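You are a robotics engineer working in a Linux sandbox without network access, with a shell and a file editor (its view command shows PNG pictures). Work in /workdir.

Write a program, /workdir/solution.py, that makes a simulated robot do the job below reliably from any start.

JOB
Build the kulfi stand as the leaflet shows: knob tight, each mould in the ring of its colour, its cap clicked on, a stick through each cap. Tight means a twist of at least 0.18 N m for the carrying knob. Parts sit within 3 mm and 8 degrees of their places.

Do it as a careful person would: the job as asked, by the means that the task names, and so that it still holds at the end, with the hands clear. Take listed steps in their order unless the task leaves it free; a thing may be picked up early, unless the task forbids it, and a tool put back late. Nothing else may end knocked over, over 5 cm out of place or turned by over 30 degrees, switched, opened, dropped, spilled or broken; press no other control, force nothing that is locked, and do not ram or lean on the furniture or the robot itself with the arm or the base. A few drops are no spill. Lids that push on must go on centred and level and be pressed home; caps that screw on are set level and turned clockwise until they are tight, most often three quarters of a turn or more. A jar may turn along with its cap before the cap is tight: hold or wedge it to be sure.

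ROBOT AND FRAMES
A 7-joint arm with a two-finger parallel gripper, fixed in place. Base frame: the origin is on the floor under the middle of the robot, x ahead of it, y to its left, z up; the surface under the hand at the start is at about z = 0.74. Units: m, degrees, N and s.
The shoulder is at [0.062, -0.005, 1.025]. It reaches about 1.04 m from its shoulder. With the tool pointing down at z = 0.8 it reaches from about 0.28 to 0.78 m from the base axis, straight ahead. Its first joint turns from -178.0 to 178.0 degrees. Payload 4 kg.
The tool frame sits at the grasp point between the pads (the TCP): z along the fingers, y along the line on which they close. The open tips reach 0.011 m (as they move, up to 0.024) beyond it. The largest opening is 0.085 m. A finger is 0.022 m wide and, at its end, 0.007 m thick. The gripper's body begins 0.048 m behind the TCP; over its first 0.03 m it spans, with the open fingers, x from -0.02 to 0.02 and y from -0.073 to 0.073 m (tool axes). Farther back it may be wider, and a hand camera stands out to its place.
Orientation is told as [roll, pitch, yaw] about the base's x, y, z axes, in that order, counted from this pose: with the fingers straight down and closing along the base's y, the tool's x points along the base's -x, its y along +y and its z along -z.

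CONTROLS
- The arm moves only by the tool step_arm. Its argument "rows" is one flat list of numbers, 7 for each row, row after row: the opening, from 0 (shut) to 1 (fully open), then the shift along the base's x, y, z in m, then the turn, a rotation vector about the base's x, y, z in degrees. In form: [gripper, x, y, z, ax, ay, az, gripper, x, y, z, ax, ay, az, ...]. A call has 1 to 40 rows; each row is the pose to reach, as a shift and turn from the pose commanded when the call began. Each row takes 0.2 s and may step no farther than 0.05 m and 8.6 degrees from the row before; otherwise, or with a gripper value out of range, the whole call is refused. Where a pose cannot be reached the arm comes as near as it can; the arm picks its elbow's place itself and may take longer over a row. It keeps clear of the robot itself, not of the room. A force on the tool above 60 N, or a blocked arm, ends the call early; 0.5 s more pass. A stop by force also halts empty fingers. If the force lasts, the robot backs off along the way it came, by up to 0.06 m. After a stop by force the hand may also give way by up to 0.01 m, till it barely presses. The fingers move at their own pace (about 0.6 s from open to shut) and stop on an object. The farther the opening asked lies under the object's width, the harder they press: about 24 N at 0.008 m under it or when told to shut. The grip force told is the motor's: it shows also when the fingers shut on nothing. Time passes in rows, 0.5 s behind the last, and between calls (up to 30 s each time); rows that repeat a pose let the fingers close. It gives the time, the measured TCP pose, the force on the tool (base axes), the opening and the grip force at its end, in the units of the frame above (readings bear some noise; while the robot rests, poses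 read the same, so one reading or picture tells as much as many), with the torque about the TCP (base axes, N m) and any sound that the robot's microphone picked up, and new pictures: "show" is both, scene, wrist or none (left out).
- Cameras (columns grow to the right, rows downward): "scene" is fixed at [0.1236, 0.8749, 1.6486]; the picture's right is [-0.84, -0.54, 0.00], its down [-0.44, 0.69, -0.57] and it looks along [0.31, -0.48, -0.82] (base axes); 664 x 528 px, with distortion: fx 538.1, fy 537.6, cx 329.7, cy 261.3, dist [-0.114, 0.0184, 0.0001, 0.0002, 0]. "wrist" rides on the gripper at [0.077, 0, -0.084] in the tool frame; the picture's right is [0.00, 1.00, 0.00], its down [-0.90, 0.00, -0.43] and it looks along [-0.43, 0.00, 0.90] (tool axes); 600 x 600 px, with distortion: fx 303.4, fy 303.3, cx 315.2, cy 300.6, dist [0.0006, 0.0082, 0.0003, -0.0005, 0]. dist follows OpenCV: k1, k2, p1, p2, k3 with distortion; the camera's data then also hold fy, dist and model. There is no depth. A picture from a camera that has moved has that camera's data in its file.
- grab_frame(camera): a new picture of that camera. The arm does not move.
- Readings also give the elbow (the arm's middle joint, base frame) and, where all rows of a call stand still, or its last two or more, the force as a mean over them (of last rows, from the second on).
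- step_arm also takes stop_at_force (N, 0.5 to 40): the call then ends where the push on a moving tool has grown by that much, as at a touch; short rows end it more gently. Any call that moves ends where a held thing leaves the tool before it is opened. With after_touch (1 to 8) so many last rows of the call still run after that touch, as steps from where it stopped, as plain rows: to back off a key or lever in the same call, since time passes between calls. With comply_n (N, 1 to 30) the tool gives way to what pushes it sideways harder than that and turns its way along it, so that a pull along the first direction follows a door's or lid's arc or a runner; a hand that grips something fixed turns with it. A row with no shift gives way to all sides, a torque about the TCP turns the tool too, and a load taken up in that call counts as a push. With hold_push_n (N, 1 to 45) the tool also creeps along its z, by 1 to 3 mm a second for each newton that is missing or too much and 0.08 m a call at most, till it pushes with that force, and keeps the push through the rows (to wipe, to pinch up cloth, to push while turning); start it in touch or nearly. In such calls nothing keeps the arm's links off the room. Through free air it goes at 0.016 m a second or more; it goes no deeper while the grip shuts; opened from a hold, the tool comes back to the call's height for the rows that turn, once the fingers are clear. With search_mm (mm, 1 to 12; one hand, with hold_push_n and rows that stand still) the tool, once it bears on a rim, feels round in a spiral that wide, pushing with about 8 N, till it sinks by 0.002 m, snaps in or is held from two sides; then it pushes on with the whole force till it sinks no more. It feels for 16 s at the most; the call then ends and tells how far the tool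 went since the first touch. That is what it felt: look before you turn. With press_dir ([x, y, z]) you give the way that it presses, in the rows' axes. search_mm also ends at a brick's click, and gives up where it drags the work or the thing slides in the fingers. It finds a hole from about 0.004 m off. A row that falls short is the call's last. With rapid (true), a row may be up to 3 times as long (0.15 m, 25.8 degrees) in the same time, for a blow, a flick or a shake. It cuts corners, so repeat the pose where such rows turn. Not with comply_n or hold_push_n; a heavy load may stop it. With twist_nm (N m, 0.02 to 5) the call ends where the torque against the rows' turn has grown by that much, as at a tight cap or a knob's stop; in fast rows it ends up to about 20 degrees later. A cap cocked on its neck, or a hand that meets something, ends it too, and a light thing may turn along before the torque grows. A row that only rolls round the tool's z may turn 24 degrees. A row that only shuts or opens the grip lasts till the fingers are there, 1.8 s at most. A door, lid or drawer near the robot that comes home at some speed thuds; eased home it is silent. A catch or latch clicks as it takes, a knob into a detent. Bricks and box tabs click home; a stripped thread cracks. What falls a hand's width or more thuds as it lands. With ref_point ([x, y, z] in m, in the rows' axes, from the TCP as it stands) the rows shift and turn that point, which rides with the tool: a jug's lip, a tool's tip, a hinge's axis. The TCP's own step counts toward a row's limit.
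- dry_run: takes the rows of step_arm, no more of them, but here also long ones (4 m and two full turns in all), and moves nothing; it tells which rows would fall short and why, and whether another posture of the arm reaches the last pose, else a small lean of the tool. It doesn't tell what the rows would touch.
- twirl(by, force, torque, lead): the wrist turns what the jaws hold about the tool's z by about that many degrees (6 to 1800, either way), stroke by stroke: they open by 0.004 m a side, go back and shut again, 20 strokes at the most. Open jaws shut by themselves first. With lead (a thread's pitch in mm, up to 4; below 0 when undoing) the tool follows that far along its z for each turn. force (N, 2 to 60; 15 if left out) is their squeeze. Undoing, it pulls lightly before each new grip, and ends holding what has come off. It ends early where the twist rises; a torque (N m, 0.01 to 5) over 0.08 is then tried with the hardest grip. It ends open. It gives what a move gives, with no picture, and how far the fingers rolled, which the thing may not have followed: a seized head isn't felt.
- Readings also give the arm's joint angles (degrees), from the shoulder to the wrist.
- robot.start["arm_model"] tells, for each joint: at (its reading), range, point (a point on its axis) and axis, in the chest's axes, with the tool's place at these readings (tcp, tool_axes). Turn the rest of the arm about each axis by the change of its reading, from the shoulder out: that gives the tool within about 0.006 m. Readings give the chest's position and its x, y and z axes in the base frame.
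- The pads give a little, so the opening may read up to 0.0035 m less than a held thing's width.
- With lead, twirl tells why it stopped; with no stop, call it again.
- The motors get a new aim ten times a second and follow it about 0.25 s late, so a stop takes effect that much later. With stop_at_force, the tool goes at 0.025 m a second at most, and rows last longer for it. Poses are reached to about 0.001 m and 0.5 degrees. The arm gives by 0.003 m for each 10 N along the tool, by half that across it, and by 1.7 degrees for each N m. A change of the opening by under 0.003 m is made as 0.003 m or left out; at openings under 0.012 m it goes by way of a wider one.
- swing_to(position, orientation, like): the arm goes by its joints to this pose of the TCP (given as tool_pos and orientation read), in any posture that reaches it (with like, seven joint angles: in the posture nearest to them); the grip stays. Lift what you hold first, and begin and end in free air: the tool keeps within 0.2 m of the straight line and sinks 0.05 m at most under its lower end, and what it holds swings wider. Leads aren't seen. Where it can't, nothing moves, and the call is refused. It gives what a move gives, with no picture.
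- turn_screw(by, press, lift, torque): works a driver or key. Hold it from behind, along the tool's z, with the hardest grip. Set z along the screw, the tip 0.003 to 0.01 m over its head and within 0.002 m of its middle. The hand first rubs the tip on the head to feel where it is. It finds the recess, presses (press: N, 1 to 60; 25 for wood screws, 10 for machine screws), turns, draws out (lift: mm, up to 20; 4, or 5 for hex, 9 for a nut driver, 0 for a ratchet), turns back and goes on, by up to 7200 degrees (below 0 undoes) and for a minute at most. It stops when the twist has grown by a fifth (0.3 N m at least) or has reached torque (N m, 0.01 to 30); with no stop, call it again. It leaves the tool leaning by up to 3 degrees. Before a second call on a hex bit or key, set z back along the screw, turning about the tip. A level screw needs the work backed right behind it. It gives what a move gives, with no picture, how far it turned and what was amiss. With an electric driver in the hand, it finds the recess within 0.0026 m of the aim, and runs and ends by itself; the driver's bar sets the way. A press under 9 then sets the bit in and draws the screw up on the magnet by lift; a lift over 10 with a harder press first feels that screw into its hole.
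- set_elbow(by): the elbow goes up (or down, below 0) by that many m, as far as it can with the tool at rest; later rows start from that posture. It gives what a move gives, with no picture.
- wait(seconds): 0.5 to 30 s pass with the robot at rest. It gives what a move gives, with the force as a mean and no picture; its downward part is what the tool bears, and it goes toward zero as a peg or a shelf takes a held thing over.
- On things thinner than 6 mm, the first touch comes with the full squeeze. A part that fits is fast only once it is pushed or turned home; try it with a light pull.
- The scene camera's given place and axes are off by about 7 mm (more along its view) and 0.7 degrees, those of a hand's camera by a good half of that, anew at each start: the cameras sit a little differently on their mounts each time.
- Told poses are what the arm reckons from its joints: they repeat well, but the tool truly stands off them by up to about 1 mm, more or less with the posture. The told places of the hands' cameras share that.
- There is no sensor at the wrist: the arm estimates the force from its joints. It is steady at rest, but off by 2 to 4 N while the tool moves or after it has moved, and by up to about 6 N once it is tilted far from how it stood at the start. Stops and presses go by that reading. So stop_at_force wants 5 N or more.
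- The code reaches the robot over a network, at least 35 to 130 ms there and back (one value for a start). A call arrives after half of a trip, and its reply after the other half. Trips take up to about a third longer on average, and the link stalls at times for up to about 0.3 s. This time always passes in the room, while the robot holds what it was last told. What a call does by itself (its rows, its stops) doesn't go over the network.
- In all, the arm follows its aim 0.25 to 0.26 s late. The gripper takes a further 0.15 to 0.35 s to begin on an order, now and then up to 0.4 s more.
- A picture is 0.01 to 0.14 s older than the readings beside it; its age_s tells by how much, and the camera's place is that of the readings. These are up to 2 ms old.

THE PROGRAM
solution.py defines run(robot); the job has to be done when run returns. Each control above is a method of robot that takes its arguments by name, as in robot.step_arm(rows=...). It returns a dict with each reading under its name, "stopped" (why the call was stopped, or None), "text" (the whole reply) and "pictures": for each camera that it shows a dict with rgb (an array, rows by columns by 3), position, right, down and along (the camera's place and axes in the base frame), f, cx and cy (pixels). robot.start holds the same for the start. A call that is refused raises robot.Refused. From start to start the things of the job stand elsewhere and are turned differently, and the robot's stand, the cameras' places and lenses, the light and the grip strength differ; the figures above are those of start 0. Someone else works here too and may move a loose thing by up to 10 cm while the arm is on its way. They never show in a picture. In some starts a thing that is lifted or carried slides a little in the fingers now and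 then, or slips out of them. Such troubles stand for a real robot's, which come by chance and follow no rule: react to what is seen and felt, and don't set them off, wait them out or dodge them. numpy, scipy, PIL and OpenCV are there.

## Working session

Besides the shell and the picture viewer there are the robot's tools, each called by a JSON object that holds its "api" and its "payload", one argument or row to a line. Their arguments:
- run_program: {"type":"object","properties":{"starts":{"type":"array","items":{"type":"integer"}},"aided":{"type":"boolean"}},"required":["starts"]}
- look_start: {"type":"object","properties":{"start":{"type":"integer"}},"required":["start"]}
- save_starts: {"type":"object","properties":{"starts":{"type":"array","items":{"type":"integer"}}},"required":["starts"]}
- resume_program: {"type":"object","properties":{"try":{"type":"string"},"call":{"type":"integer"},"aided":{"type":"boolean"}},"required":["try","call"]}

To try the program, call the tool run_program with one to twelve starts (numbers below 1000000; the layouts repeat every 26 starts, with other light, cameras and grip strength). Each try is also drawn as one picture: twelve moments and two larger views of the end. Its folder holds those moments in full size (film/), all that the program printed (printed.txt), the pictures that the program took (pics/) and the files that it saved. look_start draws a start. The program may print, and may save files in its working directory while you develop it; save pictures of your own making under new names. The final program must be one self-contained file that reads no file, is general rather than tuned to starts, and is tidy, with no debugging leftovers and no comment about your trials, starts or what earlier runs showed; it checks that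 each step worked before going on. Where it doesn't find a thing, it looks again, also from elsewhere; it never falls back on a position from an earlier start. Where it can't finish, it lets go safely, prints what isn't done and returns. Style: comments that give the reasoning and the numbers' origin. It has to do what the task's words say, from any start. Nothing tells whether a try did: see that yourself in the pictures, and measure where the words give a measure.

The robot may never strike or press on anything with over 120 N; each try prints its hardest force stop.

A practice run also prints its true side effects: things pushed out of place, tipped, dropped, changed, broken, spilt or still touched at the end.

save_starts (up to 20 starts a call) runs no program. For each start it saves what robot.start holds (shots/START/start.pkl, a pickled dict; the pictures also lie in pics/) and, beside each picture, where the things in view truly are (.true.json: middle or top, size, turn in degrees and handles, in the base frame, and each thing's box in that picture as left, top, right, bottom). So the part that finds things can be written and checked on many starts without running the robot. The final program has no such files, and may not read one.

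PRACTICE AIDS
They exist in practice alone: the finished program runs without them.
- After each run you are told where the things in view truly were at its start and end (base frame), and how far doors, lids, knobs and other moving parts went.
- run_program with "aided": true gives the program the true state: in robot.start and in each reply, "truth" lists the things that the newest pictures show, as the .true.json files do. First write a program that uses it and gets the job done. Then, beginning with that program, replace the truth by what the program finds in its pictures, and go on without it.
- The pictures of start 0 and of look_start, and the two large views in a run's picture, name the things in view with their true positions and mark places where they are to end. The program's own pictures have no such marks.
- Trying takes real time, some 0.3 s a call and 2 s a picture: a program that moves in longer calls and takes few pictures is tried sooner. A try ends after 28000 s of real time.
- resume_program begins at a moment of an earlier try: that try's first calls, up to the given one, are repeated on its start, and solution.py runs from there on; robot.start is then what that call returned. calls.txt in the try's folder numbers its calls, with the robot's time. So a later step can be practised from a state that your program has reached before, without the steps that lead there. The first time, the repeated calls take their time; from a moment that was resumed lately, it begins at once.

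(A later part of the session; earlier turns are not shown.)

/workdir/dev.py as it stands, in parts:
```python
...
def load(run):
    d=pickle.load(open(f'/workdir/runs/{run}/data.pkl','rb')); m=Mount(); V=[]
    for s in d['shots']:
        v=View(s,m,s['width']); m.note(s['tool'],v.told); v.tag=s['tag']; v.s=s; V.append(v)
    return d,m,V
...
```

{"api": "run_program", "payload": {
  "starts": [130,131,132,133,134,135,136,137,138,139]
}}

```text
start 130: the program ran to its end; ended at 1034 s after 429 calls; force stops 0; side effects: none; picture: runs/029_start130/film.png
truly, at the start (base frame, m): kulfi stand middle [0.628, 0.313, 0.806], turned -90.0 degrees; drip dish middle [0.705, 0.505, 0.759], turned -90.0 degrees; holder plate middle [0.493, 0.656, 0.765], turned -154.0 degrees; spacer tube middle [0.57, 0.181, 0.771], turned -17.0 degrees; red mould middle [0.715, 0.017, 0.786], turned -90.0 degrees; bamboo stick middle [0.53, 0.157, 0.812], turned -90.0 degrees; yellow mould middle [0.501, 0.008, 0.786], turned -6.0 degrees; bamboo stick middle [0.53, 0.122, 0.812], turned -90.0 degrees; green mould middle [0.814, 0.052, 0.776], turned -56.0 degrees; bamboo stick middle [0.53, 0.087, 0.812], turned -90.0 degrees; blue mould middle [0.715, 0.087, 0.786], turned -90.0 degrees; bamboo stick middle [0.53, 0.052, 0.812], turned -90.0 degrees; carrying knob middle [0.483, 0.138, 0.766], turned -63.0 degrees; red mould cap middle [0.641, 0.161, 0.76], turned -94.0 degrees; yellow mould cap middle [0.802, -0.099, 0.75], turned -114.0 degrees; green mould cap middle [0.63, 0.087, 0.76], turned -90.0 degrees
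truly, at the end (base frame, m): kulfi stand middle [0.628, 0.313, 0.806], turned -90.0 degrees; drip dish middle [0.629, 0.312, 0.759], turned 0.0 degrees; holder plate middle [0.629, 0.313, 0.807], turned -89.0 degrees; spacer tube middle [0.628, 0.313, 0.838], turned -26.0 degrees; red mould middle [0.592, 0.348, 0.79], turned -120.0 degrees; yellow mould middle [0.594, 0.276, 0.79], turned 4.0 degrees; bamboo stick middle [0.666, 0.277, 0.82], turned 141.0 degrees; green mould middle [0.666, 0.277, 0.79], turned 53.0 degrees; bamboo stick middle [0.593, 0.275, 0.82], turned -84.0 degrees; blue mould middle [0.665, 0.349, 0.79], turned -73.0 degrees; bamboo stick middle [0.591, 0.348, 0.821], turned 141.0 degrees; carrying knob middle [0.628, 0.313, 0.876], turned -59.0 degrees; red mould cap middle [0.592, 0.348, 0.827], turned -129.0 degrees; yellow mould cap middle [0.594, 0.276, 0.827], turned -58.0 degrees; green mould cap middle [0.666, 0.277, 0.827], turned -127.0 degrees; blue mould cap middle [0.665, 0.349, 0.827], turned -20.0 degrees
The kulfi stand is built.

start 131: the program ran to its end; ended at 1054 s after 437 calls; force stops 0; side effects: none; picture: runs/029_start131/film.png
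truly, at the start (base frame, m): kulfi stand middle [0.646, 0.208, 0.806], turned -89.0 degrees; drip dish middle [0.703, 0.415, 0.759], turned -91.0 degrees; holder plate middle [0.518, 0.573, 0.764], turned 87.0 degrees; spacer tube middle [0.544, -0.104, 0.771], turned -9.0 degrees; red mould middle [0.715, -0.083, 0.786], turned -90.0 degrees; bamboo stick middle [0.53, 0.057, 0.812], turned -90.0 degrees; yellow mould middle [0.666, 0.053, 0.786], turned 119.0 degrees; bamboo stick middle [0.53, 0.022, 0.812], turned -90.0 degrees; green mould middle [0.666, -0.155, 0.786], turned -180.0 degrees; bamboo stick middle [0.53, -0.013, 0.812], turned -90.0 degrees; blue mould middle [0.715, -0.013, 0.786], turned -90.0 degrees; bamboo stick middle [0.53, -0.048, 0.812], turned -90.0 degrees; carrying knob middle [0.495, -0.165, 0.766], turned 64.0 degrees; red mould cap middle [0.598, 0.051, 0.76], turned -179.0 degrees; yellow mould cap middle [0.794, -0.114, 0.75], turned -10.0 degrees; green mould cap middle [0.63, -0.013, 0.76], turned -90.0 degrees
truly, at the end (base frame, m): kulfi stand middle [0.646, 0.209, 0.806], turned -89.0 degrees; drip dish middle [0.646, 0.208, 0.759], turned 91.0 degrees; holder plate middle [0.646, 0.209, 0.807], turned -89.0 degrees; spacer tube middle [0.646, 0.208, 0.838], turned 72.0 degrees; red mould middle [0.609, 0.244, 0.79], turned -118.0 degrees; bamboo stick middle [0.683, 0.173, 0.82], turned 156.0 degrees; yellow mould middle [0.611, 0.172, 0.79], turned 160.0 degrees; bamboo stick middle [0.609, 0.244, 0.82], turned -174.0 degrees; green mould middle [0.683, 0.173, 0.79], turned 106.0 degrees; bamboo stick middle [0.681, 0.246, 0.82], turned 27.0 degrees; blue mould middle [0.681, 0.246, 0.79], turned -13.0 degrees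; bamboo stick middle [0.61, 0.173, 0.821], turned -63.0 degrees; carrying knob middle [0.646, 0.209, 0.876], turned 86.0 degrees; red mould cap middle [0.609, 0.244, 0.827], turned 148.0 degrees; yellow mould cap middle [0.611, 0.172, 0.827], turned 46.0 degrees; green mould cap middle [0.683, 0.173, 0.827], turned -109.0 degrees
The kulfi stand is built.

start 132: the program ran to its end; ended at 1103 s after 450 calls; force stops 0; side effects: none; picture: runs/029_start132/film.png
truly, at the start (base frame, m): kulfi stand middle [0.657, 0.247, 0.806], turned -87.0 degrees; drip dish middle [0.702, 0.465, 0.759], turned -89.0 degrees; holder plate middle [0.534, 0.533, 0.767], turned -89.0 degrees; spacer tube middle [0.495, -0.058, 0.771], turned -145.0 degrees; red mould middle [0.715, -0.033, 0.786], turned -90.0 degrees; bamboo stick middle [0.53, 0.107, 0.812], turned -90.0 degrees; yellow mould middle [0.715, 0.107, 0.786], turned -90.0 degrees; bamboo stick middle [0.53, 0.072, 0.812], turned -90.0 degrees; green mould middle [0.673, -0.115, 0.786], turned 40.0 degrees; bamboo stick middle [0.53, 0.037, 0.812], turned -90.0 degrees; blue mould middle [0.715, 0.037, 0.786], turned -90.0 degrees; bamboo stick middle [0.53, 0.002, 0.812], turned -90.0 degrees; carrying knob middle [0.485, 0.016, 0.766], turned -143.0 degrees; red mould cap middle [0.607, 0.103, 0.76], turned 172.0 degrees; yellow mould cap middle [0.805, -0.119, 0.75], turned -146.0 degrees; green mould cap middle [0.63, 0.037, 0.76], turned -90.0 degrees
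truly, at the end (base frame, m): kulfi stand middle [0.657, 0.248, 0.806], turned -87.0 degrees; drip dish middle [0.657, 0.248, 0.759], turned 0.0 degrees; holder plate middle [0.657, 0.248, 0.807], turned -92.0 degrees; spacer tube middle [0.657, 0.248, 0.838], turned -137.0 degrees; red mould middle [0.622, 0.285, 0.79], turned -122.0 degrees; bamboo stick middle [0.693, 0.284, 0.82], turned -141.0 degrees; yellow mould middle [0.62, 0.213, 0.79], turned -68.0 degrees; bamboo stick middle [0.693, 0.211, 0.821], turned 138.0 degrees; green mould middle [0.692, 0.211, 0.79], turned 23.0 degrees; bamboo stick middle [0.622, 0.285, 0.82], turned 139.0 degrees; blue mould middle [0.694, 0.283, 0.79], turned -77.0 degrees; bamboo stick middle [0.621, 0.213, 0.82], turned -72.0 degrees; carrying knob middle [0.657, 0.248, 0.876], turned -124.0 degrees; red mould cap middle [0.622, 0.285, 0.827], turned 145.0 degrees; yellow mould cap middle [0.62, 0.213, 0.827], turned -93.0 degrees; green mould cap middle [0.692, 0.211, 0.827], turned -111.0 degrees
The kulfi stand is built.

start 133: the program ran to its end; ended at 1149 s after 482 calls; force stops 0; side effects: none; picture: runs/029_start133/film.png
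truly, at the start (base frame, m): kulfi stand middle [0.306, -0.593, 0.806], turned -5.0 degrees; drip dish middle [0.505, -0.655, 0.759], turned -180.0 degrees; holder plate middle [0.639, -0.438, 0.766], turned -117.0 degrees; spacer tube middle [0.114, -0.518, 0.771], turned 37.0 degrees; red mould middle [0.017, -0.665, 0.786], turned -180.0 degrees; bamboo stick middle [0.157, -0.48, 0.812], turned 180.0 degrees; yellow mould middle [0.157, -0.665, 0.786], turned 180.0 degrees; bamboo stick middle [0.122, -0.48, 0.812], turned -180.0 degrees; green mould middle [-0.038, -0.737, 0.776], turned 159.0 degrees; bamboo stick middle [0.087, -0.48, 0.812], turned 180.0 degrees; blue mould middle [0.087, -0.696, 0.786], turned 9.0 degrees; bamboo stick middle [0.052, -0.48, 0.812], turned -180.0 degrees; carrying knob middle [0.064, -0.436, 0.766], turned 154.0 degrees; red mould cap middle [0.157, -0.58, 0.76], turned 180.0 degrees; yellow mould cap middle [-0.053, -0.58, 0.76], turned 180.0 degrees; green mould cap middle [0.087, -0.58, 0.76], turned 180.0 degrees
truly, at the end (base frame, m): kulfi stand middle [0.306, -0.593, 0.806], turned -5.0 degrees; drip dish middle [0.305, -0.594, 0.759], turned -95.0 degrees; holder plate middle [0.305, -0.593, 0.807], turned 175.0 degrees; spacer tube middle [0.305, -0.593, 0.838], turned 101.0 degrees; red mould middle [0.344, -0.561, 0.79], turned 140.0 degrees; bamboo stick middle [0.337, -0.632, 0.82], turned -69.0 degrees; yellow mould middle [0.272, -0.555, 0.79], turned -168.0 degrees; bamboo stick middle [0.267, -0.627, 0.82], turned 45.0 degrees; green mould middle [0.267, -0.627, 0.79], turned -80.0 degrees; bamboo stick middle [0.344, -0.561, 0.82], turned 54.0 degrees; blue mould middle [0.338, -0.633, 0.79],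 turned 36.0 degrees; bamboo stick middle [0.272, -0.555, 0.821], turned -120.0 degrees; carrying knob middle [0.306, -0.593, 0.876], turned 162.0 degrees; red mould cap middle [0.344, -0.561, 0.827], turned 134.0 degrees; yellow mould cap middle [0.272, -0.555, 0.827], turned -123.0 degrees; green mould cap middle [0.267, -0.627, 0.827], turned 156.0 degrees
The kulfi stand is built.

start 134: the program ran to its end; ended at 1031 s after 431 calls; force stops 0; side effects: none; picture: runs/029_start134/film.png
truly, at the start (base frame, m): kulfi stand middle [0.659, 0.215, 0.806], turned -90.0 degrees; drip dish middle [0.705, 0.405, 0.759], turned -90.0 degrees; holder plate middle [0.511, 0.481, 0.767], turned 101.0 degrees; spacer tube middle [0.518, 0.093, 0.771], turned -109.0 degrees; red mould middle [0.715, -0.083, 0.786], turned -90.0 degrees; bamboo stick middle [0.53, 0.057, 0.812], turned -90.0 degrees; yellow mould middle [0.567, 0.064, 0.786], turned 93.0 degrees; bamboo stick middle [0.53, 0.022, 0.812], turned -90.0 degrees; green mould middle [0.791, -0.063, 0.776], turned -37.0 degrees; bamboo stick middle [0.53, -0.013, 0.812], turned -90.0 degrees; blue mould middle [0.512, -0.104, 0.786], turned -177.0 degrees; bamboo stick middle [0.53, -0.048, 0.812], turned -90.0 degrees; carrying knob middle [0.571, -0.175, 0.766], turned 105.0 degrees; red mould cap middle [0.636, 0.075, 0.76], turned 114.0 degrees; yellow mould cap middle [0.654, -0.184, 0.76], turned 173.0 degrees; green mould cap middle [0.63, -0.013, 0.76], turned -90.0 degrees
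truly, at the end (base frame, m): kulfi stand middle [0.66, 0.215, 0.806], turned -90.0 degrees; drip dish middle [0.66, 0.215, 0.759], turned -91.0 degrees; holder plate middle [0.66, 0.215, 0.807], turned -91.0 degrees; spacer tube middle [0.659, 0.216, 0.838], turned -159.0 degrees; red mould middle [0.624, 0.251, 0.79], turned -120.0 degrees; bamboo stick middle [0.623, 0.179, 0.821], turned -36.0 degrees; yellow mould middle [0.623, 0.179, 0.79], turned 107.0 degrees; bamboo stick middle [0.623, 0.251, 0.82], turned 153.0 degrees; green mould middle [0.696, 0.178, 0.79], turned -77.0 degrees; bamboo stick middle [0.695, 0.178, 0.82], turned -55.0 degrees; blue mould middle [0.696, 0.251, 0.79], turned 169.0 degrees; bamboo stick middle [0.695, 0.251, 0.821], turned -117.0 degrees; carrying knob middle [0.66, 0.215, 0.876], turned 132.0 degrees; red mould cap middle [0.624, 0.251, 0.827], turned 73.0 degrees; yellow mould cap middle [0.623, 0.179, 0.827], turned -132.0 degrees; green mould cap middle [0.696, 0.178, 0.827], turned -100.0 degrees
The kulfi stand is built.

start 135: the program ran to its end; ended at 1324 s after 601 calls; force stops 0; side effects: none; picture: runs/029_start135/film.png
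truly, at the start (base frame, m): kulfi stand middle [0.491, -0.477, 0.806], turned -135.0 degrees; drip dish middle [0.682, -0.374, 0.759], turned -135.0 degrees; holder plate middle [0.626, -0.169, 0.767], turned -137.0 degrees; spacer tube middle [0.287, -0.58, 0.771], turned 16.0 degrees; red mould middle [0.341, -0.741, 0.786], turned -135.0 degrees; bamboo stick middle [0.309, -0.511, 0.812], turned -135.0 degrees; yellow mould middle [0.366, -0.462, 0.758], turned 170.0 degrees; bamboo stick middle [0.284, -0.536, 0.812], turned -135.0 degrees; green mould middle [0.397, -0.775, 0.776], turned -13.0 degrees; bamboo stick middle [0.259, -0.561, 0.812], turned -135.0 degrees; blue mould middle [0.41, -0.651, 0.786], turned -83.0 degrees; bamboo stick middle [0.235, -0.586, 0.812], turned -135.0 degrees; carrying knob middle [0.06, -0.728, 0.756], turned 162.0 degrees; red mould cap middle [0.38, -0.582, 0.76], turned -135.0 degrees; yellow mould cap middle [0.196, -0.761, 0.758], turned -151.0 degrees; green mould cap middle [0.283, -0.668, 0.76], turned 140.0 degrees
truly, at the end (base frame, m): kulfi stand middle [0.491, -0.478, 0.806], turned -137.0 degrees; drip dish middle [0.492, -0.478, 0.759], turned -137.0 degrees; holder plate middle [0.492, -0.478, 0.807], turned -137.0 degrees; spacer tube middle [0.492, -0.478, 0.838], turned -51.0 degrees; red mould middle [0.493, -0.427, 0.79], turned -124.0 degrees; bamboo stick middle [0.491, -0.529, 0.82], turned -101.0 degrees; yellow mould middle [0.441, -0.477, 0.79], turned 88.0 degrees; bamboo stick middle [0.541, -0.479, 0.82], turned -20.0 degrees; green mould middle [0.491, -0.53, 0.79], turned 65.0 degrees; bamboo stick middle [0.441, -0.477, 0.82], turned -6.0 degrees; blue mould middle [0.542, -0.48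, 0.79], turned -32.0 degrees; bamboo stick middle [0.492, -0.426, 0.821], turned -116.0 degrees; carrying knob middle [0.491, -0.478, 0.876], turned -165.0 degrees; red mould cap middle [0.493, -0.427, 0.827], turned -143.0 degrees; yellow mould cap middle [0.441, -0.477, 0.827], turned -125.0 degrees; green mould cap middle [0.491, -0.53, 0.827], turned 148.0 degrees
The kulfi stand is built.

start 136: the program ran to its end; ended at 1000 s after 422 calls; force stops 0; side effects: none; picture: runs/029_start136/film.png
truly, at the start (base frame, m): kulfi stand middle [0.662, 0.263, 0.806], turned -4.0 degrees; drip dish middle [0.706, 0.459, 0.759], turned -91.0 degrees; holder plate middle [0.51, 0.548, 0.767], turned 114.0 degrees; spacer tube middle [0.69, -0.082, 0.771], turned 167.0 degrees; red mould middle [0.715, -0.033, 0.786], turned -90.0 degrees; bamboo stick middle [0.53, 0.107, 0.812], turned -90.0 degrees; yellow mould middle [0.572, 0.094, 0.786], turned 93.0 degrees; bamboo stick middle [0.53, 0.072, 0.812], turned -90.0 degrees; green mould middle [0.797, -0.031, 0.776], turned 126.0 degrees; bamboo stick middle [0.53, 0.037, 0.812], turned -90.0 degrees; blue mould middle [0.715, 0.037, 0.786], turned -90.0 degrees; bamboo stick middle [0.53, 0.002, 0.812], turned -90.0 degrees; carrying knob middle [0.534, -0.138, 0.766], turned -123.0 degrees; red mould cap middle [0.63, 0.107, 0.76], turned -90.0 degrees; yellow mould cap middle [0.801, -0.109, 0.75], turned 111.0 degrees; green mould cap middle [0.49, -0.062, 0.76], turned 4.0 degrees
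truly, at the end (base frame, m): kulfi stand middle [0.663, 0.264, 0.806], turned -7.0 degrees; drip dish middle [0.662, 0.264, 0.759], turned -6.0 degrees; holder plate middle [0.662, 0.264, 0.807], turned -96.0 degrees; spacer tube middle [0.663, 0.264, 0.838], turned 127.0 degrees; red mould middle [0.631, 0.304, 0.79], turned -128.0 degrees; bamboo stick middle [0.702, 0.295, 0.82], turned 4.0 degrees; yellow mould middle [0.623, 0.233, 0.79], turned 117.0 degrees; bamboo stick middle [0.631, 0.304, 0.82], turned 134.0 degrees; green mould middle [0.694, 0.224, 0.79], turned -131.0 degrees; bamboo stick middle [0.623, 0.233, 0.82], turned -86.0 degrees; blue mould middle [0.702, 0.296, 0.79], turned -102.0 degrees; bamboo stick middle [0.694, 0.224, 0.821], turned 149.0 degrees; carrying knob middle [0.663, 0.264, 0.876], turned -110.0 degrees; red mould cap middle [0.631, 0.304, 0.827], turned -127.0 degrees; yellow mould cap middle [0.623, 0.233, 0.827], turned 169.0 degrees; green mould cap middle [0.694, 0.224, 0.827], turned -12.0 degrees
The kulfi stand is built.

start 137: the program ran to its end; ended at 1092 s after 479 calls; force stops 0; side effects: none; picture: runs/029_start137/film.png
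truly, at the start (base frame, m): kulfi stand middle [0.676, 0.31, 0.806], turned -89.0 degrees; drip dish middle [0.755, 0.505, 0.759], turned -90.0 degrees; holder plate middle [0.546, 0.534, 0.767], turned -140.0 degrees; spacer tube middle [0.698, 0.187, 0.771], turned 166.0 degrees; red mould middle [0.765, 0.017, 0.786], turned -90.0 degrees; bamboo stick middle [0.58, 0.157, 0.812], turned -90.0 degrees; yellow mould middle [0.765, 0.157, 0.786], turned -90.0 degrees; bamboo stick middle [0.58, 0.122, 0.812], turned -90.0 degrees; green mould middle [0.838, -0.078, 0.776], turned -148.0 degrees; bamboo stick middle [0.58, 0.087, 0.812], turned -90.0 degrees; blue mould middle [0.765, 0.087, 0.786], turned -90.0 degrees; bamboo stick middle [0.58, 0.052, 0.812], turned -90.0 degrees; carrying knob middle [0.603, -0.082, 0.766], turned -159.0 degrees; red mould cap middle [0.634, 0.16, 0.76], turned 83.0 degrees; yellow mould cap middle [0.688, -0.087, 0.76], turned -149.0 degrees; green mould cap middle [0.703, 0.109, 0.76], turned 16.0 degrees
truly, at the end (base frame, m): kulfi stand middle [0.676, 0.31, 0.806], turned -89.0 degrees; drip dish middle [0.677, 0.31, 0.759], turned 2.0 degrees; holder plate middle [0.676, 0.31, 0.807], turned -89.0 degrees; spacer tube middle [0.677, 0.31, 0.838], turned -113.0 degrees; red mould middle [0.641, 0.346, 0.79], turned -103.0 degrees; bamboo stick middle [0.712, 0.347, 0.82], turned -125.0 degrees; yellow mould middle [0.641, 0.274, 0.79], turned -83.0 degrees; bamboo stick middle [0.64, 0.345, 0.82], turned -119.0 degrees; green mould middle [0.712, 0.274, 0.79], turned -43.0 degrees; bamboo stick middle [0.712, 0.274, 0.821], turned -135.0 degrees; blue mould middle [0.711, 0.347, 0.79], turned -93.0 degrees;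 bamboo stick middle [0.641, 0.273, 0.821], turned -63.0 degrees; carrying knob middle [0.676, 0.31, 0.876], turned -133.0 degrees; red mould cap middle [0.641, 0.346, 0.827], turned -53.0 degrees; yellow mould cap middle [0.641, 0.274, 0.827], turned -103.0 degrees; green mould cap middle [0.712, 0.274, 0.827], turned -10.0 degrees
The kulfi stand is built.

start 138: the program ran to its end; ended at 1069 s after 449 calls; force stops 0; side effects: none; picture: runs/029_start138/film.png
truly, at the start (base frame, m): kulfi stand middle [0.621, 0.211, 0.806], turned -92.0 degrees; drip dish middle [0.705, 0.405, 0.759], turned -90.0 degrees; holder plate middle [0.503, 0.48, 0.767], turned -124.0 degrees; spacer tube middle [0.569, 0.029, 0.771], turned 36.0 degrees; red mould middle [0.738, 0.047, 0.786], turned 18.0 degrees; bamboo stick middle [0.522, 0.043, 0.812], turned -88.0 degrees; yellow mould middle [0.575, -0.106, 0.786], turned 71.0 degrees; bamboo stick middle [0.524, 0.009, 0.812], turned -88.0 degrees; green mould middle [0.716, -0.158, 0.786], turned -88.0 degrees; bamboo stick middle [0.525, -0.026, 0.812], turned -88.0 degrees; blue mould middle [0.71, -0.019, 0.786], turned -88.0 degrees; bamboo stick middle [0.527, -0.061, 0.812], turned -88.0 degrees; carrying knob middle [0.417, -0.198, 0.757], turned 83.0 degrees; red mould cap middle [0.622, 0.048, 0.76], turned -88.0 degrees; yellow mould cap middle [0.783, -0.16, 0.75], turned 51.0 degrees; green mould cap middle [0.625, -0.022, 0.76], turned -88.0 degrees
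truly, at the end (base frame, m): kulfi stand middle [0.621, 0.212, 0.806], turned -93.0 degrees; drip dish middle [0.621, 0.212, 0.759], turned 88.0 degrees; holder plate middle [0.621, 0.212, 0.807], turned -92.0 degrees; spacer tube middle [0.622, 0.212, 0.838], turned 53.0 degrees; red mould middle [0.587, 0.249, 0.79], turned -15.0 degrees; bamboo stick middle [0.584, 0.177, 0.82], turned -34.0 degrees; yellow mould middle [0.583, 0.177, 0.79], turned 114.0 degrees; bamboo stick middle [0.587, 0.249, 0.82], turned -55.0 degrees; green mould middle [0.656, 0.175, 0.79], turned -105.0 degrees; bamboo stick middle [0.655, 0.175, 0.82], turned -55.0 degrees; blue mould middle [0.658, 0.246, 0.79], turned -79.0 degrees; bamboo stick middle [0.658, 0.246, 0.821], turned 26.0 degrees; carrying knob middle [0.621, 0.212, 0.876], turned 79.0 degrees; red mould cap middle [0.587, 0.249, 0.827], turned -99.0 degrees; yellow mould cap middle [0.583, 0.177, 0.827], turned 125.0 degrees; green mould cap middle [0.656, 0.175, 0.827], turned -110.0 degrees
The kulfi stand is built.

start 139: the program ran to its end; ended at 988 s after 418 calls; force stops 0; side effects: none; picture: runs/029_start139/film.png
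truly, at the start (base frame, m): kulfi stand middle [0.641, 0.317, 0.806], turned -88.0 degrees; drip dish middle [0.705, 0.505, 0.759], turned -90.0 degrees; holder plate middle [0.512, 0.59, 0.767], turned 161.0 degrees; spacer tube middle [0.493, -0.008, 0.771], turned 33.0 degrees; red mould middle [0.715, 0.017, 0.786], turned -90.0 degrees; bamboo stick middle [0.53, 0.157, 0.812], turned -90.0 degrees; yellow mould middle [0.715, 0.157, 0.786], turned -90.0 degrees; bamboo stick middle [0.53, 0.122, 0.812], turned -90.0 degrees; green mould middle [0.682, -0.082, 0.786], turned -51.0 degrees; bamboo stick middle [0.53, 0.087, 0.812], turned -90.0 degrees; blue mould middle [0.745, 0.078, 0.786], turned -30.0 degrees; bamboo stick middle [0.53, 0.052, 0.812], turned -90.0 degrees; carrying knob middle [0.473, -0.098, 0.756], turned -145.0 degrees; red mould cap middle [0.642, 0.182, 0.76], turned -58.0 degrees; yellow mould cap middle [0.813, 0.044, 0.75], turned -15.0 degrees; green mould cap middle [0.62, 0.095, 0.76], turned 5.0 degrees
truly, at the end (base frame, m): kulfi stand middle [0.641, 0.317, 0.806], turned -90.0 degrees; drip dish middle [0.64, 0.317, 0.759], turned 3.0 degrees; holder plate middle [0.64, 0.318, 0.807], turned -87.0 degrees; spacer tube middle [0.64, 0.318, 0.838], turned 42.0 degrees; red mould middle [0.603, 0.352, 0.79], turned -118.0 degrees; bamboo stick middle [0.674, 0.354, 0.821], turned -137.0 degrees; yellow mould middle [0.606, 0.28, 0.79], turned -51.0 degrees; bamboo stick middle [0.603, 0.352, 0.82], turned 143.0 degrees; green mould middle [0.678, 0.283, 0.79], turned -79.0 degrees; bamboo stick middle [0.606, 0.279, 0.821], turned -92.0 degrees; blue mould middle [0.675, 0.354, 0.79], turned -17.0 degrees; bamboo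 stick middle [0.678, 0.283, 0.82], turned 167.0 degrees; carrying knob middle [0.641, 0.317, 0.876], turned -121.0 degrees; red mould cap middle [0.603, 0.352, 0.827], turned -120.0 degrees; yellow mould cap middle [0.606, 0.28, 0.827], turned -21.0 degrees; green mould cap middle [0.678, 0.283, 0.827], turned -22.0 degrees
The kulfi stand is built.
```

View /workdir/runs/029_start135/film.png

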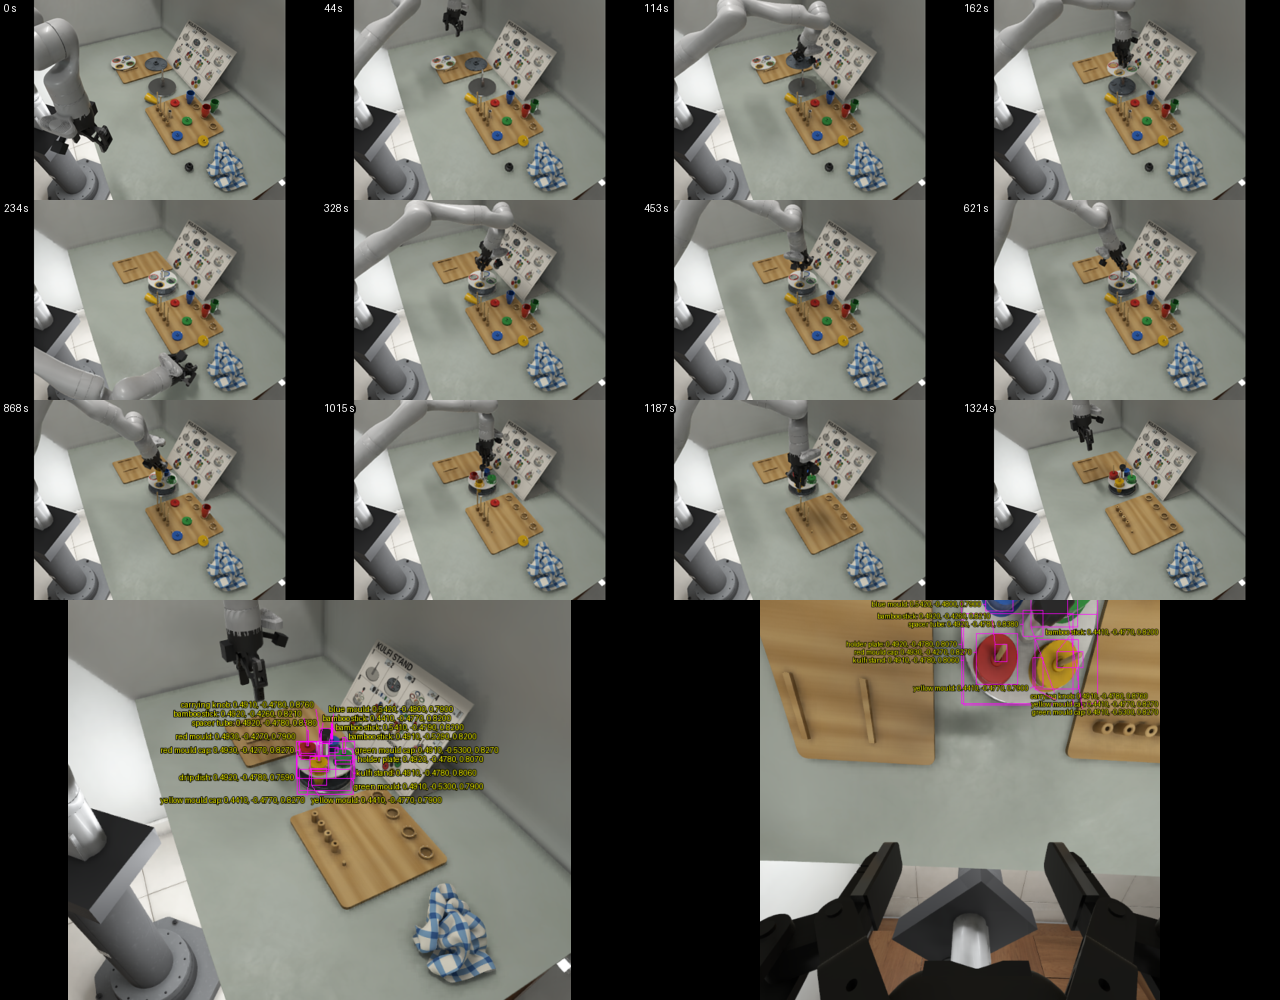

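```bash
cd /workdir && export OMP_NUM_THREADS=1 OPENBLAS_NUM_THREADS=1 && grep -n -E "==|SETBACK|final look|around" runs/028_start109/log.txt | tail -50 | cut -c1-170; python - <<'E'
import pickle
d=pickle.load(open('runs/028_start109/dev.pkl','rb'))
for i,v in enumerate(d['views']):
    if v['call']>330: print(i,v['call'],bool(v['held']),len(v['built']),end=' | ')
E
```

```text
312:1255.5 == stick for the blue cap final cost 1.1 slant 4 w 5/19 tcp [ -1.   0. 134.] call 527
314:1266.3    SETBACK something has been moved F [ 0.5 -0.9  1.7]
315:1266.3    around stick for the blue cap F [ 0.5 -0.9  1.7]
318:1280.5 == stick for the blue cap final cost inf  call 539
325:1304.1    SETBACK there was no way to grip the stick for the blue cap F [ 0.5 -0.1  0.9]
326:1304.1    around stick for the blue cap F [ 0.5 -0.1  0.9]
329:1320.9 == stick for the yellow cap final cost 0.4 slant 0 w 5/19 tcp [  0.   0. 120.] call 557
344:1364.0 == stick for the red cap final cost 0.4 slant 0 w 5/19 tcp [  0.   0. 120.] call 574
360:1406.0 == stick for the blue cap final cost inf  call 591
361:1406.0    SETBACK there was no way to grip the stick for the blue cap F [ 0.5  0.5 -0.4]
362:1406.0    around stick for the blue cap F [ 0.5  0.5 -0.4]
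365:1420.9 == stick for the blue cap final cost inf  call 600
370:1443.0    SETBACK there was no way to grip the stick for the blue cap F [-0.1 -2.4 -0.1]
371:1443.0    around stick for the blue cap F [-0.1 -2.4 -0.1]
373:1460.4 == stick for the blue cap final cost inf  call 618
378:1483.0    SETBACK there was no way to grip the stick for the blue cap F [-3.4 -2.9 -0.3]
379:1483.0    around stick for the blue cap F [-3.4 -2.9 -0.3]
381:1500.1 == stick for the blue cap final cost inf  call 636
386:1521.6    SETBACK there was no way to grip the stick for the blue cap F [-2.2 -1.2 -0.4]
387:1521.6    around stick for the blue cap F [-2.2 -1.2 -0.4]
389:1538.9 == stick for the blue cap final cost inf  call 654
394:1561.3    SETBACK there was no way to grip the stick for the blue cap F [-2.3 -1.6  0.2]
395:1561.3    around stick for the blue cap F [-2.3 -1.6  0.2]
397:1578.3 == stick for the blue cap final cost inf  call 672
402:1600.0    SETBACK there was no way to grip the stick for the blue cap F [-1.4 -1.7 -0.7]
403:1600.0    final look F [-1.4 -1.7 -0.7]
411:1619.5    around stick for the blue cap F [-2.2 -2.4  0. ]
413:1638.5 == stick for the green cap final cost 1.0 slant 4 w 5/19 tcp [ -1.   0. 121.] call 700
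415:1651.2    SETBACK something has been moved F [-0.6 -0.7  1.4]
416:1651.2    around stick for the green cap F [-0.6 -0.7  1.4]
418:1666.1 == stick for the green cap final cost inf  call 713
419:1666.1    SETBACK there was no way to grip the stick for the green cap F [-1.2 -1.7  1. ]
420:1666.1    around stick for the green cap F [-1.2 -1.7  1. ]
422:1689.1 == stick for the green cap final cost 0.7 slant 4 w 5/19 tcp [ -1.   0. 121.] call 722
426:1709.3    SETBACK the stick for the green cap is not in the fingers F [ 1.5 -1.1  0.9]
427:1714.6    around stick for the green cap F [ 0.4 -0.1  0.1]
429:1730.3 == stick for the green cap final cost inf  call 741
430:1730.3    SETBACK there was no way to grip the stick for the green cap F [-2.  -3.2  1.3]
431:1730.3    around stick for the green cap F [-2.  -3.2  1.3]
433:1753.0 == stick for the blue cap final cost inf  call 751
438:1777.8    SETBACK there was no way to grip the stick for the blue cap F [-2.1 -2.2 -0.7]
439:1777.8    around stick for the blue cap F [-2.1 -2.2 -0.7]
442:1788.5 == stick for the blue cap final cost inf  call 764
447:1810.1    SETBACK there was no way to grip the stick for the blue cap F [-1.8 -2.   0. ]
448:1810.1    around stick for the blue cap F [-1.8 -2.   0. ]
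450:1820.9 == stick for the blue cap REST cost 9.6 slant 82 w 5/19 tcp [-24.   0. 123.] call 778
458:1859.9 == stick for the blue cap final cost 3.8 slant 45 w 5/19 tcp [-22.   0. 120.] call 794
475:1904.8    SETBACK the stick for the blue cap has slid in the fingers F [-0.1 -1.7 -0.8]
487:1928.3 == stick for the green cap final cost 0.8 slant 4 w 5/19 tcp [ -1.   0. 121.] call 825
489:1936.5    SETBACK something has been moved F [ 0.2 -1.3 -0.7]
53 333 True 7 | 54 336 True 7 | 55 341 False 7 | 56 341 False 8 | 57 344 False 8 | 58 346 False 8 | 59 352 True 8 | 60 355 True 8 | 61 360 False 8 | 62 360 False 9 | 63 363 False 9 | 64 365 False 9 | 65 371 True 9 | 66 374 True 9 | 67 386 False 9 | 68 386 False 10 | 69 389 False 10 | 70 391 False 10 | 71 397 True 10 | 72 400 True 10 | 73 411 False 10 | 74 411 False 11 | 75 414 False 11 | 76 416 False 11 | 77 421 True 11 | 78 425 False 11 | 79 428 False 11 | 80 430 False 11 | 81 436 True 11 | 82 439 True 11 | 83 450 False 11 | 84 450 False 12 | 85 453 False 12 | 86 455 False 12 | 87 461 True 12 | 88 464 True 12 | 89 477 False 12 | 90 477 False 13 | 91 480 False 13 | 92 482 False 13 | 93 488 True 13 | 94 490 True 13 | 95 494 False 13 | 96 494 False 14 | 97 497 False 14 | 98 499 False 14 | 99 505 True 14 | 100 507 True 14 | 101 509 True 14 | 102 512 True 14 | 103 514 True 14 | 104 518 True 14 | 105 522 True 14 | 106 527 False 14 | 107 527 False 14 | 108 530 False 14 | 109 532 False 14 | 110 535 False 14 | 111 537 False 14 | 112 539 False 14 | 113 539 False 14 | 114 539 False 14 | 115 541 False 14 | 116 543 False 14 | 117 550 False 14 | 118 553 False 14 | 119 555 False 14 | 120 557 False 14 | 121 557 False 14 | 122 560 False 14 | 123 562 False 14 | 124 568 True 14 | 125 570 True 14 | 126 574 False 14 | 127 574 False 15 | 128 577 False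 15 | 129 579 False 15 | 130 585 True 15 | 131 587 True 15 | 132 591 False 15 | 133 591 False 16 | 134 593 False 16 | 135 596 False 16 | 136 598 False 16 | 137 600 False 16 | 138 600 False 16 | 139 600 False 16 | 140 602 False 16 | 141 604 False 16 | 142 611 False 16 | 143 614 False 16 | 144 616 False 16 | 145 618 False 16 | 146 618 False 16 | 147 618 False 16 | 148 618 False 16 | 149 618 False 16 | 150 618 False 16 | 151 620 False 16 | 152 622 False 16 | 153 629 False 16 | 154 632 False 16 | 155 634 False 16 | 156 636 False 16 | 157 636 False 16 | 158 636 False 16 | 159 636 False 16 | 160 636 False 16 | 161 636 False 16 | 162 638 False 16 | 163 640 False 16 | 164 647 False 16 | 165 650 False 16 | 166 652 False 16 | 167 654 False 16 | 168 654 False 16 | 169 654 False 16 | 170 654 False 16 | 171 654 False 16 | 172 654 False 16 | 173 656 False 16 | 174 658 False 16 | 175 665 False 16 | 176 668 False 16 | 177 670 False 16 | 178 672 False 16 | 179 672 False 16 | 180 672 False 16 | 181 672 False 16 | 182 672 False 16 | 183 674 False 16 | 184 676 False 16 | 185 683 False 16 | 186 686 False 16 | 187 689 False 16 | 188 691 False 16 | 189 693 False 15 | 190 696 False 15 | 191 698 False 15 | 192 700 False 15 | 193 700 False 15 | 194 703 False 15 | 195 705 False 15 | 196 708 False 15 | 197 711 False 15 | 198 713 False 15 | 199 713 False 15 | 200 715 False 15 | 201 718 False 15 | 202 720 False 15 | 203 722 False 15 | 204 722 False 15 | 205 725 False 15 | 206 727 False 15 | 207 734 False 15 | 208 737 False 15 | 209 739 False 15 | 210 741 False 15 | 211 741 False 15 | 212 743 False 15 | 213 746 False 15 | 214 749 False 15 | 215 751 False 15 | 216 751 False 15 | 217 751 False 15 | 218 751 False 15 | 219 751 False 15 | 220 751 False 15 | 221 753 False 15 | 222 755 False 15 | 223 762 False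 15 | 224 764 False 15 | 225 764 False 15 | 226 764 False 15 | 227 764 False 15 | 228 764 False 15 | 229 764 False 15 | 230 766 False 15 | 231 768 False 15 | 232 775 False 15 | 233 778 False 15 | 234 778 False 15 | 235 780 False 15 | 236 782 False 15 | 237 790 True 15 | 238 794 False 15 | 239 797 False 15 | 240 799 False 15 | 241 807 True 15 | 242 810 True 15 | 243 814 True 15 | 244 816 True 15 | 245 819 True 15 | 246 821 True 15 | 247 825 False 15 | 248 825 False 16 | 249 828 False 16 | 
```

```bash
cd /workdir && cat src/65_scene.py src/80_look.py
```

```text
# ---------------------------------------------------------------- what is known of the scene

class Scene:
    """Where the parts were last seen. A loose part's pose is None while it is held or lost."""

    def __init__(self):
        self.parts = parts_of_the_job()
        self.stand = self.parts[0]
        self.built = [self.stand]  # the parts that are in their places
        self.lost = dict.fromkeys(self.parts)  # the parts to be looked for, each with where to look first, or None
        self.checked = set()  # those that were seen from several sides just now
        self.holders, self.first_views = [], []
        self.area = self.ground = None

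    def others(self, *without):
        names = [part.name for part in without]
        return [part for part in self.parts + self.holders if part.pose is not None and part.name not in names]

    def loose(self):
        return self.others(*self.built, *self.holders)

    def top_disc(self):
        return [part for part in self.built if part.shape.keyed][-1]

    def headroom(self, part):
        """How far a part that has got under the stand's plate can rise."""
        disc = self.top_disc()
        points = apply(inverse(disc.pose) @ part.pose, part.shape.surface)
        top = points[norm(points[:, :2]) < disc.shape.radius + 3 * MM, 2].max(initial=-np.inf)
        return -top if top < 0 else np.inf

    def move_built(self, motion, newly_in=()):
        """Moves the stand with all that is in it, as far as a thing can move that stays flat on the table."""
        moved = motion @ self.stand.pose
        motion = pose([*moved[:2, 3], TABLE_Z], turn(Z, heading(moved[:3, 0]))) @ inverse(self.stand.pose)
        for part in (*self.built, *newly_in):
            part.pose = motion @ part.pose

    def lose(self, part):
        self.lost[part] = part.middle
        if part not in self.built:
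            part.pose = None

    def locate(self, wanted, views, region, fallen=False):
        """Looks for parts in the views, the plainest first, since what is found rules out places for the rest.

        With fallen, they may also lie on the stand, and sticks and spacer on their sides.
        """
        for part in sorted(wanted, key=lambda part: [part.shape is shape for shape in (SPACER, STICK, STAND)]):
            others = [other for other in self.others(part) if not (part.shape is STICK and other.shape is HOLDER)]
            if part is self.stand and len(self.built) > 1:
                top = self.top_disc()
                frame = find(top, views, region, self.others(*self.built), axes=[Z], highest=top.pose[2, 3] + 0.015)
                if frame is not None:
                    self.move_built(frame @ inverse(top.pose))
            else:
                axes = [Z] if part.shape in (STICK, SPACER) and not fallen else None
                frame = find(part, views, region, others, axes=axes, before=self.first_views)
                if frame is None and fallen and part.carrier in self.built:
                    frame = find_on_carrier(part, views, others)
                    if frame is None and part.shape is not STICK:
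                        frame = find(part, views, region, others, highest=TABLE_Z + 0.1)
                part.pose = None if frame is None else self.grounded(part.at(frame), views)
                if frame is not None and part is self.stand:
                    self.move_built(np.eye(4))
            if frame is None:
                self.lost.setdefault(part)
                continue
            self.lost.pop(part, None)
            self.checked.add(part)
            if stands_in_holder(part):
                self.holders = [holder_of(part)] + [holder for holder in self.holders
                                                    if norm(holder.middle - holder_of(part).middle) > 15 * MM]

    def map_ground(self, views):
        self.ground = Ground(views, self.area.grown((0.27, 0.3)), self.others())
        if len(self.holders) == 4:
            self.ground.boards = np.vstack([self.ground.boards, sockets_beside(self.holders, self.area.frame[:3, 0])])

    def grounded(self, part, views):
        """Where a fit has come out below the table or a board, it is made again with the part resting on that."""
        points = apply(part.pose, part.shape.surface)
        sunk = ((TABLE_Z if self.ground is None else self.ground.floor[self.ground.cell(points)]) - points[:, 2]).max()
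        if sunk < 1 * MM:
            return part.pose
        raised, spin = part.at(shifted(part.pose, sunk * Z)), part.shape.keyed or 45 < part.tilt < 135
        log('grounded', part.name, sunk / MM)
        return track(raised, showing(raised, views) or views, (2, 2, 0, 0, 0, 2 * spin), (4, 4, 0, 0, 0, 3 * spin),
                     self.others(part)).pose

    def update(self, views, region):
        """Checks the loose parts that the views show well, and looks for all that are lost."""
        for part in self.loose():
            near, others = showing(part, views), self.others(part)
            fit = settle(part, near, others) if len(near) > 1 else None
            if fit is not None and holds_up(fit, near, others):
                part.pose = self.grounded(fit.part, views)
                self.checked.add(part)
            elif fit is not None and fit.seen > 1.7 and region.holds(part.middle):
                log('gone', fit, paint_share(fit.part, near, others), part.name)
                self.lose(part)
        self.locate(self.lost, views, region, fallen=True)

    def confirm(self, view):
        """Gives up the loose parts that a view should show plainly, and does not."""
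        for part in self.loose():
            if part not in self.checked and norm(part.middle - view.eye) < 0.3 and showing(part, [view]):
                others = self.others(part)
                match = Match.of_part(part, view, 4, others)
                if match.share > 0.7:
                    log('confirm', part, match.support(2.5).mean(), paint_share(part, [view], others))
                    if match.support(2.5).mean() + 0.5 * paint_share(part, [view], others) < 0.55:
                        self.lose(part)

    def close_fit(self, part, views):
        """Refines a loose part's pose from close by. Height and tilt are known well from the survey's wider base."""
        others = self.others(part)
        tilt, spin = abs(wrap(part.tilt, 90)) > 0.01, part.shape.keyed or 45 < part.tilt < 135
        fit = track(part, views, (1.5, 1.5, 0.5, tilt, tilt, 2 * spin), (5, 5, 0.7, 3 * tilt, 3 * tilt, 6 * spin), others)
        log('close', fit, round(paint_share(fit.part, views, others), 2))
        least = 0.2 if part.shape is STICK else 0.4  # bamboo hardly stands out against a board
        seen, support = fit.evidence(views[-1:])  # it may have been moved since the view before
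        if seen < 0.2 or support > least and paint_share(fit.part, views[-1:], others) > 0.2:
            part.pose = fit.pose
        elif part in self.checked:
            self.checked.remove(part)  # it is trusted this once
        else:
            self.lose(part)

    def follow_stand(self, views, newly_in=()):
        """Follows the stand, which any touch may shift. Its turn shows well only once the plate is on."""
        riders = [*self.built[1:], *newly_in]
        turning = any(part.shape is PLATE for part in self.built)
        fit = track(self.stand, views, (1.5, 1.5, 0.3, 0, 0, 1.5 * turning), (6, 6, 0.3, 0, 0, 10 * turning),
                    self.others(self.stand, *riders), riders=riders)
        log('stand', fit)
        seen, support = fit.evidence(views[-1:])
        if seen > 0.4 and support > 0.3:
            self.move_built(fit.motion, newly_in)
        elif seen > 0.4 and self.stand not in self.checked:
            for part in (self.stand, *newly_in):
                self.lose(part)
            raise Setback("the stand is not where it was")

    def follow_mould(self, mould, views, newly_in=(), tipped=False):
        """A mould, with any cap on it. It has 1 mm of play in its ring, and a knock can tip it by 20 degrees."""
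        riders, more = [part for part in (*self.built, *newly_in) if part.carrier is mould], 3 if tipped else 1
        fit = track(mould, views, (0.7, 0.7, 0.2, 0.7, 0.7, 0), more * np.array([1.2, 1.2, 0.5, 3, 3, 0]),
                    self.others(mould, *riders), pivot=apply(mould.pose, mould.gates[0] * Z), riders=riders)
        log('carrier', fit)
        if fit.seen > 0.2 and fit.support > 0.35 and off_seat(fit.part) < more * 3.5 * MM:
            for part in (mould, *riders):
                part.pose = fit.motion @ part.pose

    def check_placed(self, part, views):
        """Looks whether a part that was left on its seat is there, or else near it."""
        tilt, spin = 1.0 * (part.shape in (MOULD, CAP, STICK)), 1.5 * (part.shape is PLATE)
        fit = track(part, views, (0.7, 0.7, 0.3, tilt, tilt, spin), (1.2, 1.2, 4, 3, 3, spin), self.others(part))
        log('placed', fit, round(off_seat(fit.part) / MM, 1))
        if fit.support < 0.3:
            self.lose(part)
        elif tilt or off_seat(fit.part) > 3 * MM:
            part.pose = fit.pose
        else:  # the post holds it better than it can be seen
            part.pose = part.pose @ pose(axes=turn(Z, fit.change[5]))


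class Room:
    """How much room the hand, and what it holds, has among the things of the scene."""

    def __init__(self, scene, without=(), touched=None):
        things = [apply(part.pose, part.shape.surface) for part in scene.others(*without)]
        self.things, self.floor = np.vstack([np.zeros((0, 3)), *things]), np.zeros((0, 3))
        if scene.ground is not None:
            self.things, self.floor = np.vstack([self.things, scene.ground.clutter]), scene.ground.boards
        if touched is not None:  # the pads may come as near to the part they grip as to the floor
            self.floor = np.vstack([self.floor, apply(touched.pose, touched.shape.surface)])

    def of_hand(self, tool, width):
        hand, back = hand_at(width), inverse(tool)
        corners = apply(tool, hand.corners)

        def distances(points):
            return hand.distances(apply(back, points[within(points, corners.reshape(-1, 3), FAR)]))

        over_floor = np.minimum(distances(self.floor), corners[..., 2].min(1) - TABLE_Z)
        if over_floor[:2].min() < 0.2 * MM or over_floor[2:].min() < 2 * MM:
            return -MM
        return distances(self.things).min()

    def of_part(self, shape, frame):
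        points = apply(frame, shape.surface)
        near = np.vstack([cloud[within(cloud, points, FAR)] for cloud in (self.things, self.floor)])
        return min(shape.distance(apply(inverse(frame), near)).min(initial=FAR), points[:, 2].min() - TABLE_Z)
# ---------------------------------------------------------------- going about and looking

# Viewpoints 0.3 m above the work area: the camera's place (x, y), what it looks at (x, y) and the hand's roll.
# The rolls differ so that calibration can tell the mount's error from the parts' places.
TOUR = (((-0.12, -0.46), (0.05, -0.42), -60), ((-0.12, -0.26), (0.05, -0.22), 60), ((-0.12, -0.06), (0.05, -0.04), -70),
        ((-0.12, 0.14), (0.05, 0.12), 75), ((-0.14, 0.36), (0.0, 0.32), -60), ((0.08, 0.33), (-0.02, 0.33), 0),
        ((0.08, 0.1), (0.01, 0.1), -60), ((0.08, -0.1), (0.01, -0.12), 60), ((0.08, -0.28), (0.01, -0.29), 0),
        ((0.08, -0.46), (0.01, -0.44), -40))
OUTER_TOUR = (*(((0.1, y), (0.25, y), 0) for y in (-0.25, -0.4, -0.55)), ((0.0, -0.6), (0.0, -0.62), 0),
              *(((-0.22, y), (-0.28, y), 0) for y in (-0.6, -0.4, -0.2, 0.0, 0.2, 0.4, 0.55)),
              ((-0.05, 0.55), (0.05, 0.55), 0), ((0.02, 0.42), (0.15, 0.5), 0))
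CIRCLE = tuple((eye, (0, 0), 0) for eye in ((-0.11, -0.1), (0.02, -0.05), (0.02, 0.05), (-0.11, 0.1)))


class Scout:
    """Takes the hand from place to place past all that is known, and keeps the scene up to date."""

    def __init__(self, robot):
        self.arm, self.mount, self.scene = Arm(robot), Mount(), Scene()
        self.kin = self.arm.kin
        self.planner = Planner(self.scene, self.kin)
        self.held = None  # the part in the fingers, with its pose in the tool's frame
        self.view = View(robot.start["pictures"]["wrist"], self.mount, self.arm.width)
        self.mount.note(self.arm.tool, self.view.told)

    def look(self):
        self.arm.stay(show="wrist")  # one row at rest outlasts the picture's age
        self.view = View(self.arm.reply["pictures"]["wrist"], self.mount, round(self.arm.width, 3))
        self.mount.note(self.arm.tool, self.view.told)
        return self.view

    def carried(self, tool):
        return [] if self.held is None else [self.held.at(tool @ self.held.pose)]

    def travel(self, target, opening=None):
        """Goes to a pose; any new opening is made once the hand has come up."""
        room, width = Room(self.scene), round(self.arm.width, 3)

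        def room_at(tool, leaving=False):
            return min([room.of_hand(tool, width if leaving else opening or width)]
                       + [room.of_part(part.shape, part.pose) for part in self.carried(tool)])

        up, onward = self.planner.route(self.arm.tool, target, room_at)
        if gap(self.arm.tool, up[-1])[0] < 2 * MM or self.arm.through(up):
            self.arm.opening = opening or self.arm.opening
            self.arm.through(onward)
        distance, angle = gap(self.arm.tool, target)
        if distance > 1.6 * MM or angle > 0.9:  # in free air the arm does better, so the aim is not what it was taken for
            log('aim off', distance / MM, angle)
            self.arm.aim = self.arm.tool
        if distance > 8 * MM or angle > 4:
            raise Setback(f"the arm stopped short ({self.arm.reply['stopped']})")

    def viewpoint(self, eye, target, roll):
        """The tool's pose for a picture of target from as near to eye, and as nearly so rolled, as the arm can."""
        clear_middle = unit([-0.17 if self.held is None else 0.15, 0, 1])  # of what the hand leaves of the picture
        azimuth = self.kin.azimuth(eye)
        for out, share in sorted(itertools.product(np.arange(-0.45, 0.3, 0.01), (1, 0.8, 0.6, 0.3, 0)),
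                                 key=lambda choice: abs(choice[0]) - 0.1 * choice[1]):
            place, axes = eye + out * towards(azimuth), tool_axes(azimuth + share * roll)
            axes = shortest_turn(axes @ clear_middle, unit(target - place)) @ axes
            tool = pose(place - axes @ self.mount.true[:3, 3], axes)
            if self.kin.margin(tool) > 2 and abs(self.kin.joints(tool)[4]) < 80:
                return tool
        return None

    def tour(self, frame, stops):
        views, room = [], Room(self.scene)
        height, opening = (0.3, Arm.FULL_OPENING) if self.held is None else (0.33 + self.held.shape.height, None)
        for eye, target, roll in stops:
            tool = self.viewpoint(apply(frame, [*eye, height]), apply(frame, [*target, 0]), roll)
            if tool is not None and room.of_hand(tool, Arm.FULL_OPENING) >= FAR:
                self.travel(tool, opening)
                views.append(self.look())
                self.view.masked = self.carried(self.view.tool)
        return views

    def rest_pose(self):
        """Fingers down, in front of the boards and well above the finished stand."""
        return self.kin.from_polar([self.kin.azimuth(self.arm.tool[:3, 3]), 0.48, TABLE_Z + 0.29, 0, 0, 0, 0])

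    def find_area(self):
        """Takes up the arm's working posture and finds the boards, by looking round if the fixed camera misses one."""
        self.arm.swing(self.rest_pose())
        area = work_area([View(self.arm.robot.start["pictures"]["scene"])], self.kin)
        if area is None or not 0.3 < area.half[1] < 0.45:  # together the boards span 0.75 m
            views = self.tour(pose([*self.kin.shoulder[:2], TABLE_Z + 0.1]),
                              [(0.5 * towards(way)[:2], 0.58 * towards(way)[:2], 0) for way in range(-120, 121, 24)])
            self.mount.grey = table_grey(views)
            area = work_area(views, self.kin)
        if area is None:
            raise Setback("the boards with the parts were not found")
        self.scene.area = area

    def survey(self):
        """The first look at everything, which also calibrates the camera."""
        scene = self.scene
        views = self.tour(scene.area.frame, TOUR)
        calibrate_by_hand(views)
        self.mount.grey = table_grey(views)
        scene.area = work_area(views, self.kin) or scene.area
        large = [part for part in scene.parts if part.shape in (STAND, DISH, PLATE, MOULD)]
        scene.locate(large, views, scene.area.grown(0.2))
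        calibrate_by_parts(views, scene.others())
        scene.locate([part for part in scene.parts if part.pose is None or part in large], views, scene.area.grown(0.2))
        scene.map_ground(views)
        self.search()
        scene.first_views = views
        for view in views:
            view.maps.clear()

    def search(self):
        """Looks all over the table for the parts that are lost, and checks the others."""
        scene, views = self.scene, []
        for stops in (TOUR, OUTER_TOUR):
            if scene.lost:
                views += self.tour(scene.area.frame, stops)
                scene.update(views, scene.area.grown(0.3))
                scene.map_ground(views)

    def circle(self, place, height=0.0):
        """Views of a place on the table, or that high above it, from four sides; and the region that they cover."""
        frame = pose([*place[:2], TABLE_Z + height], turn(Z, self.kin.azimuth(place)))
        return self.tour(frame, CIRCLE), Region(frame, (0.16, 0.16))

    def look_around(self, wanted):
        """Looks for the lost parts near where they were, and everywhere if the wanted one or the stand is not there."""
        scene = self.scene
        for part, place in list(scene.lost.items()):
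            if part in scene.lost and place is not None:
                log('around', part.name)
                scene.lost[part] = None
                scene.update(*self.circle(place))
                wanted = part if part in scene.lost else wanted
        if wanted in scene.lost or scene.stand in scene.lost:
            self.search()
        if scene.stand in scene.lost:
            raise Setback("the stand was not found")
```

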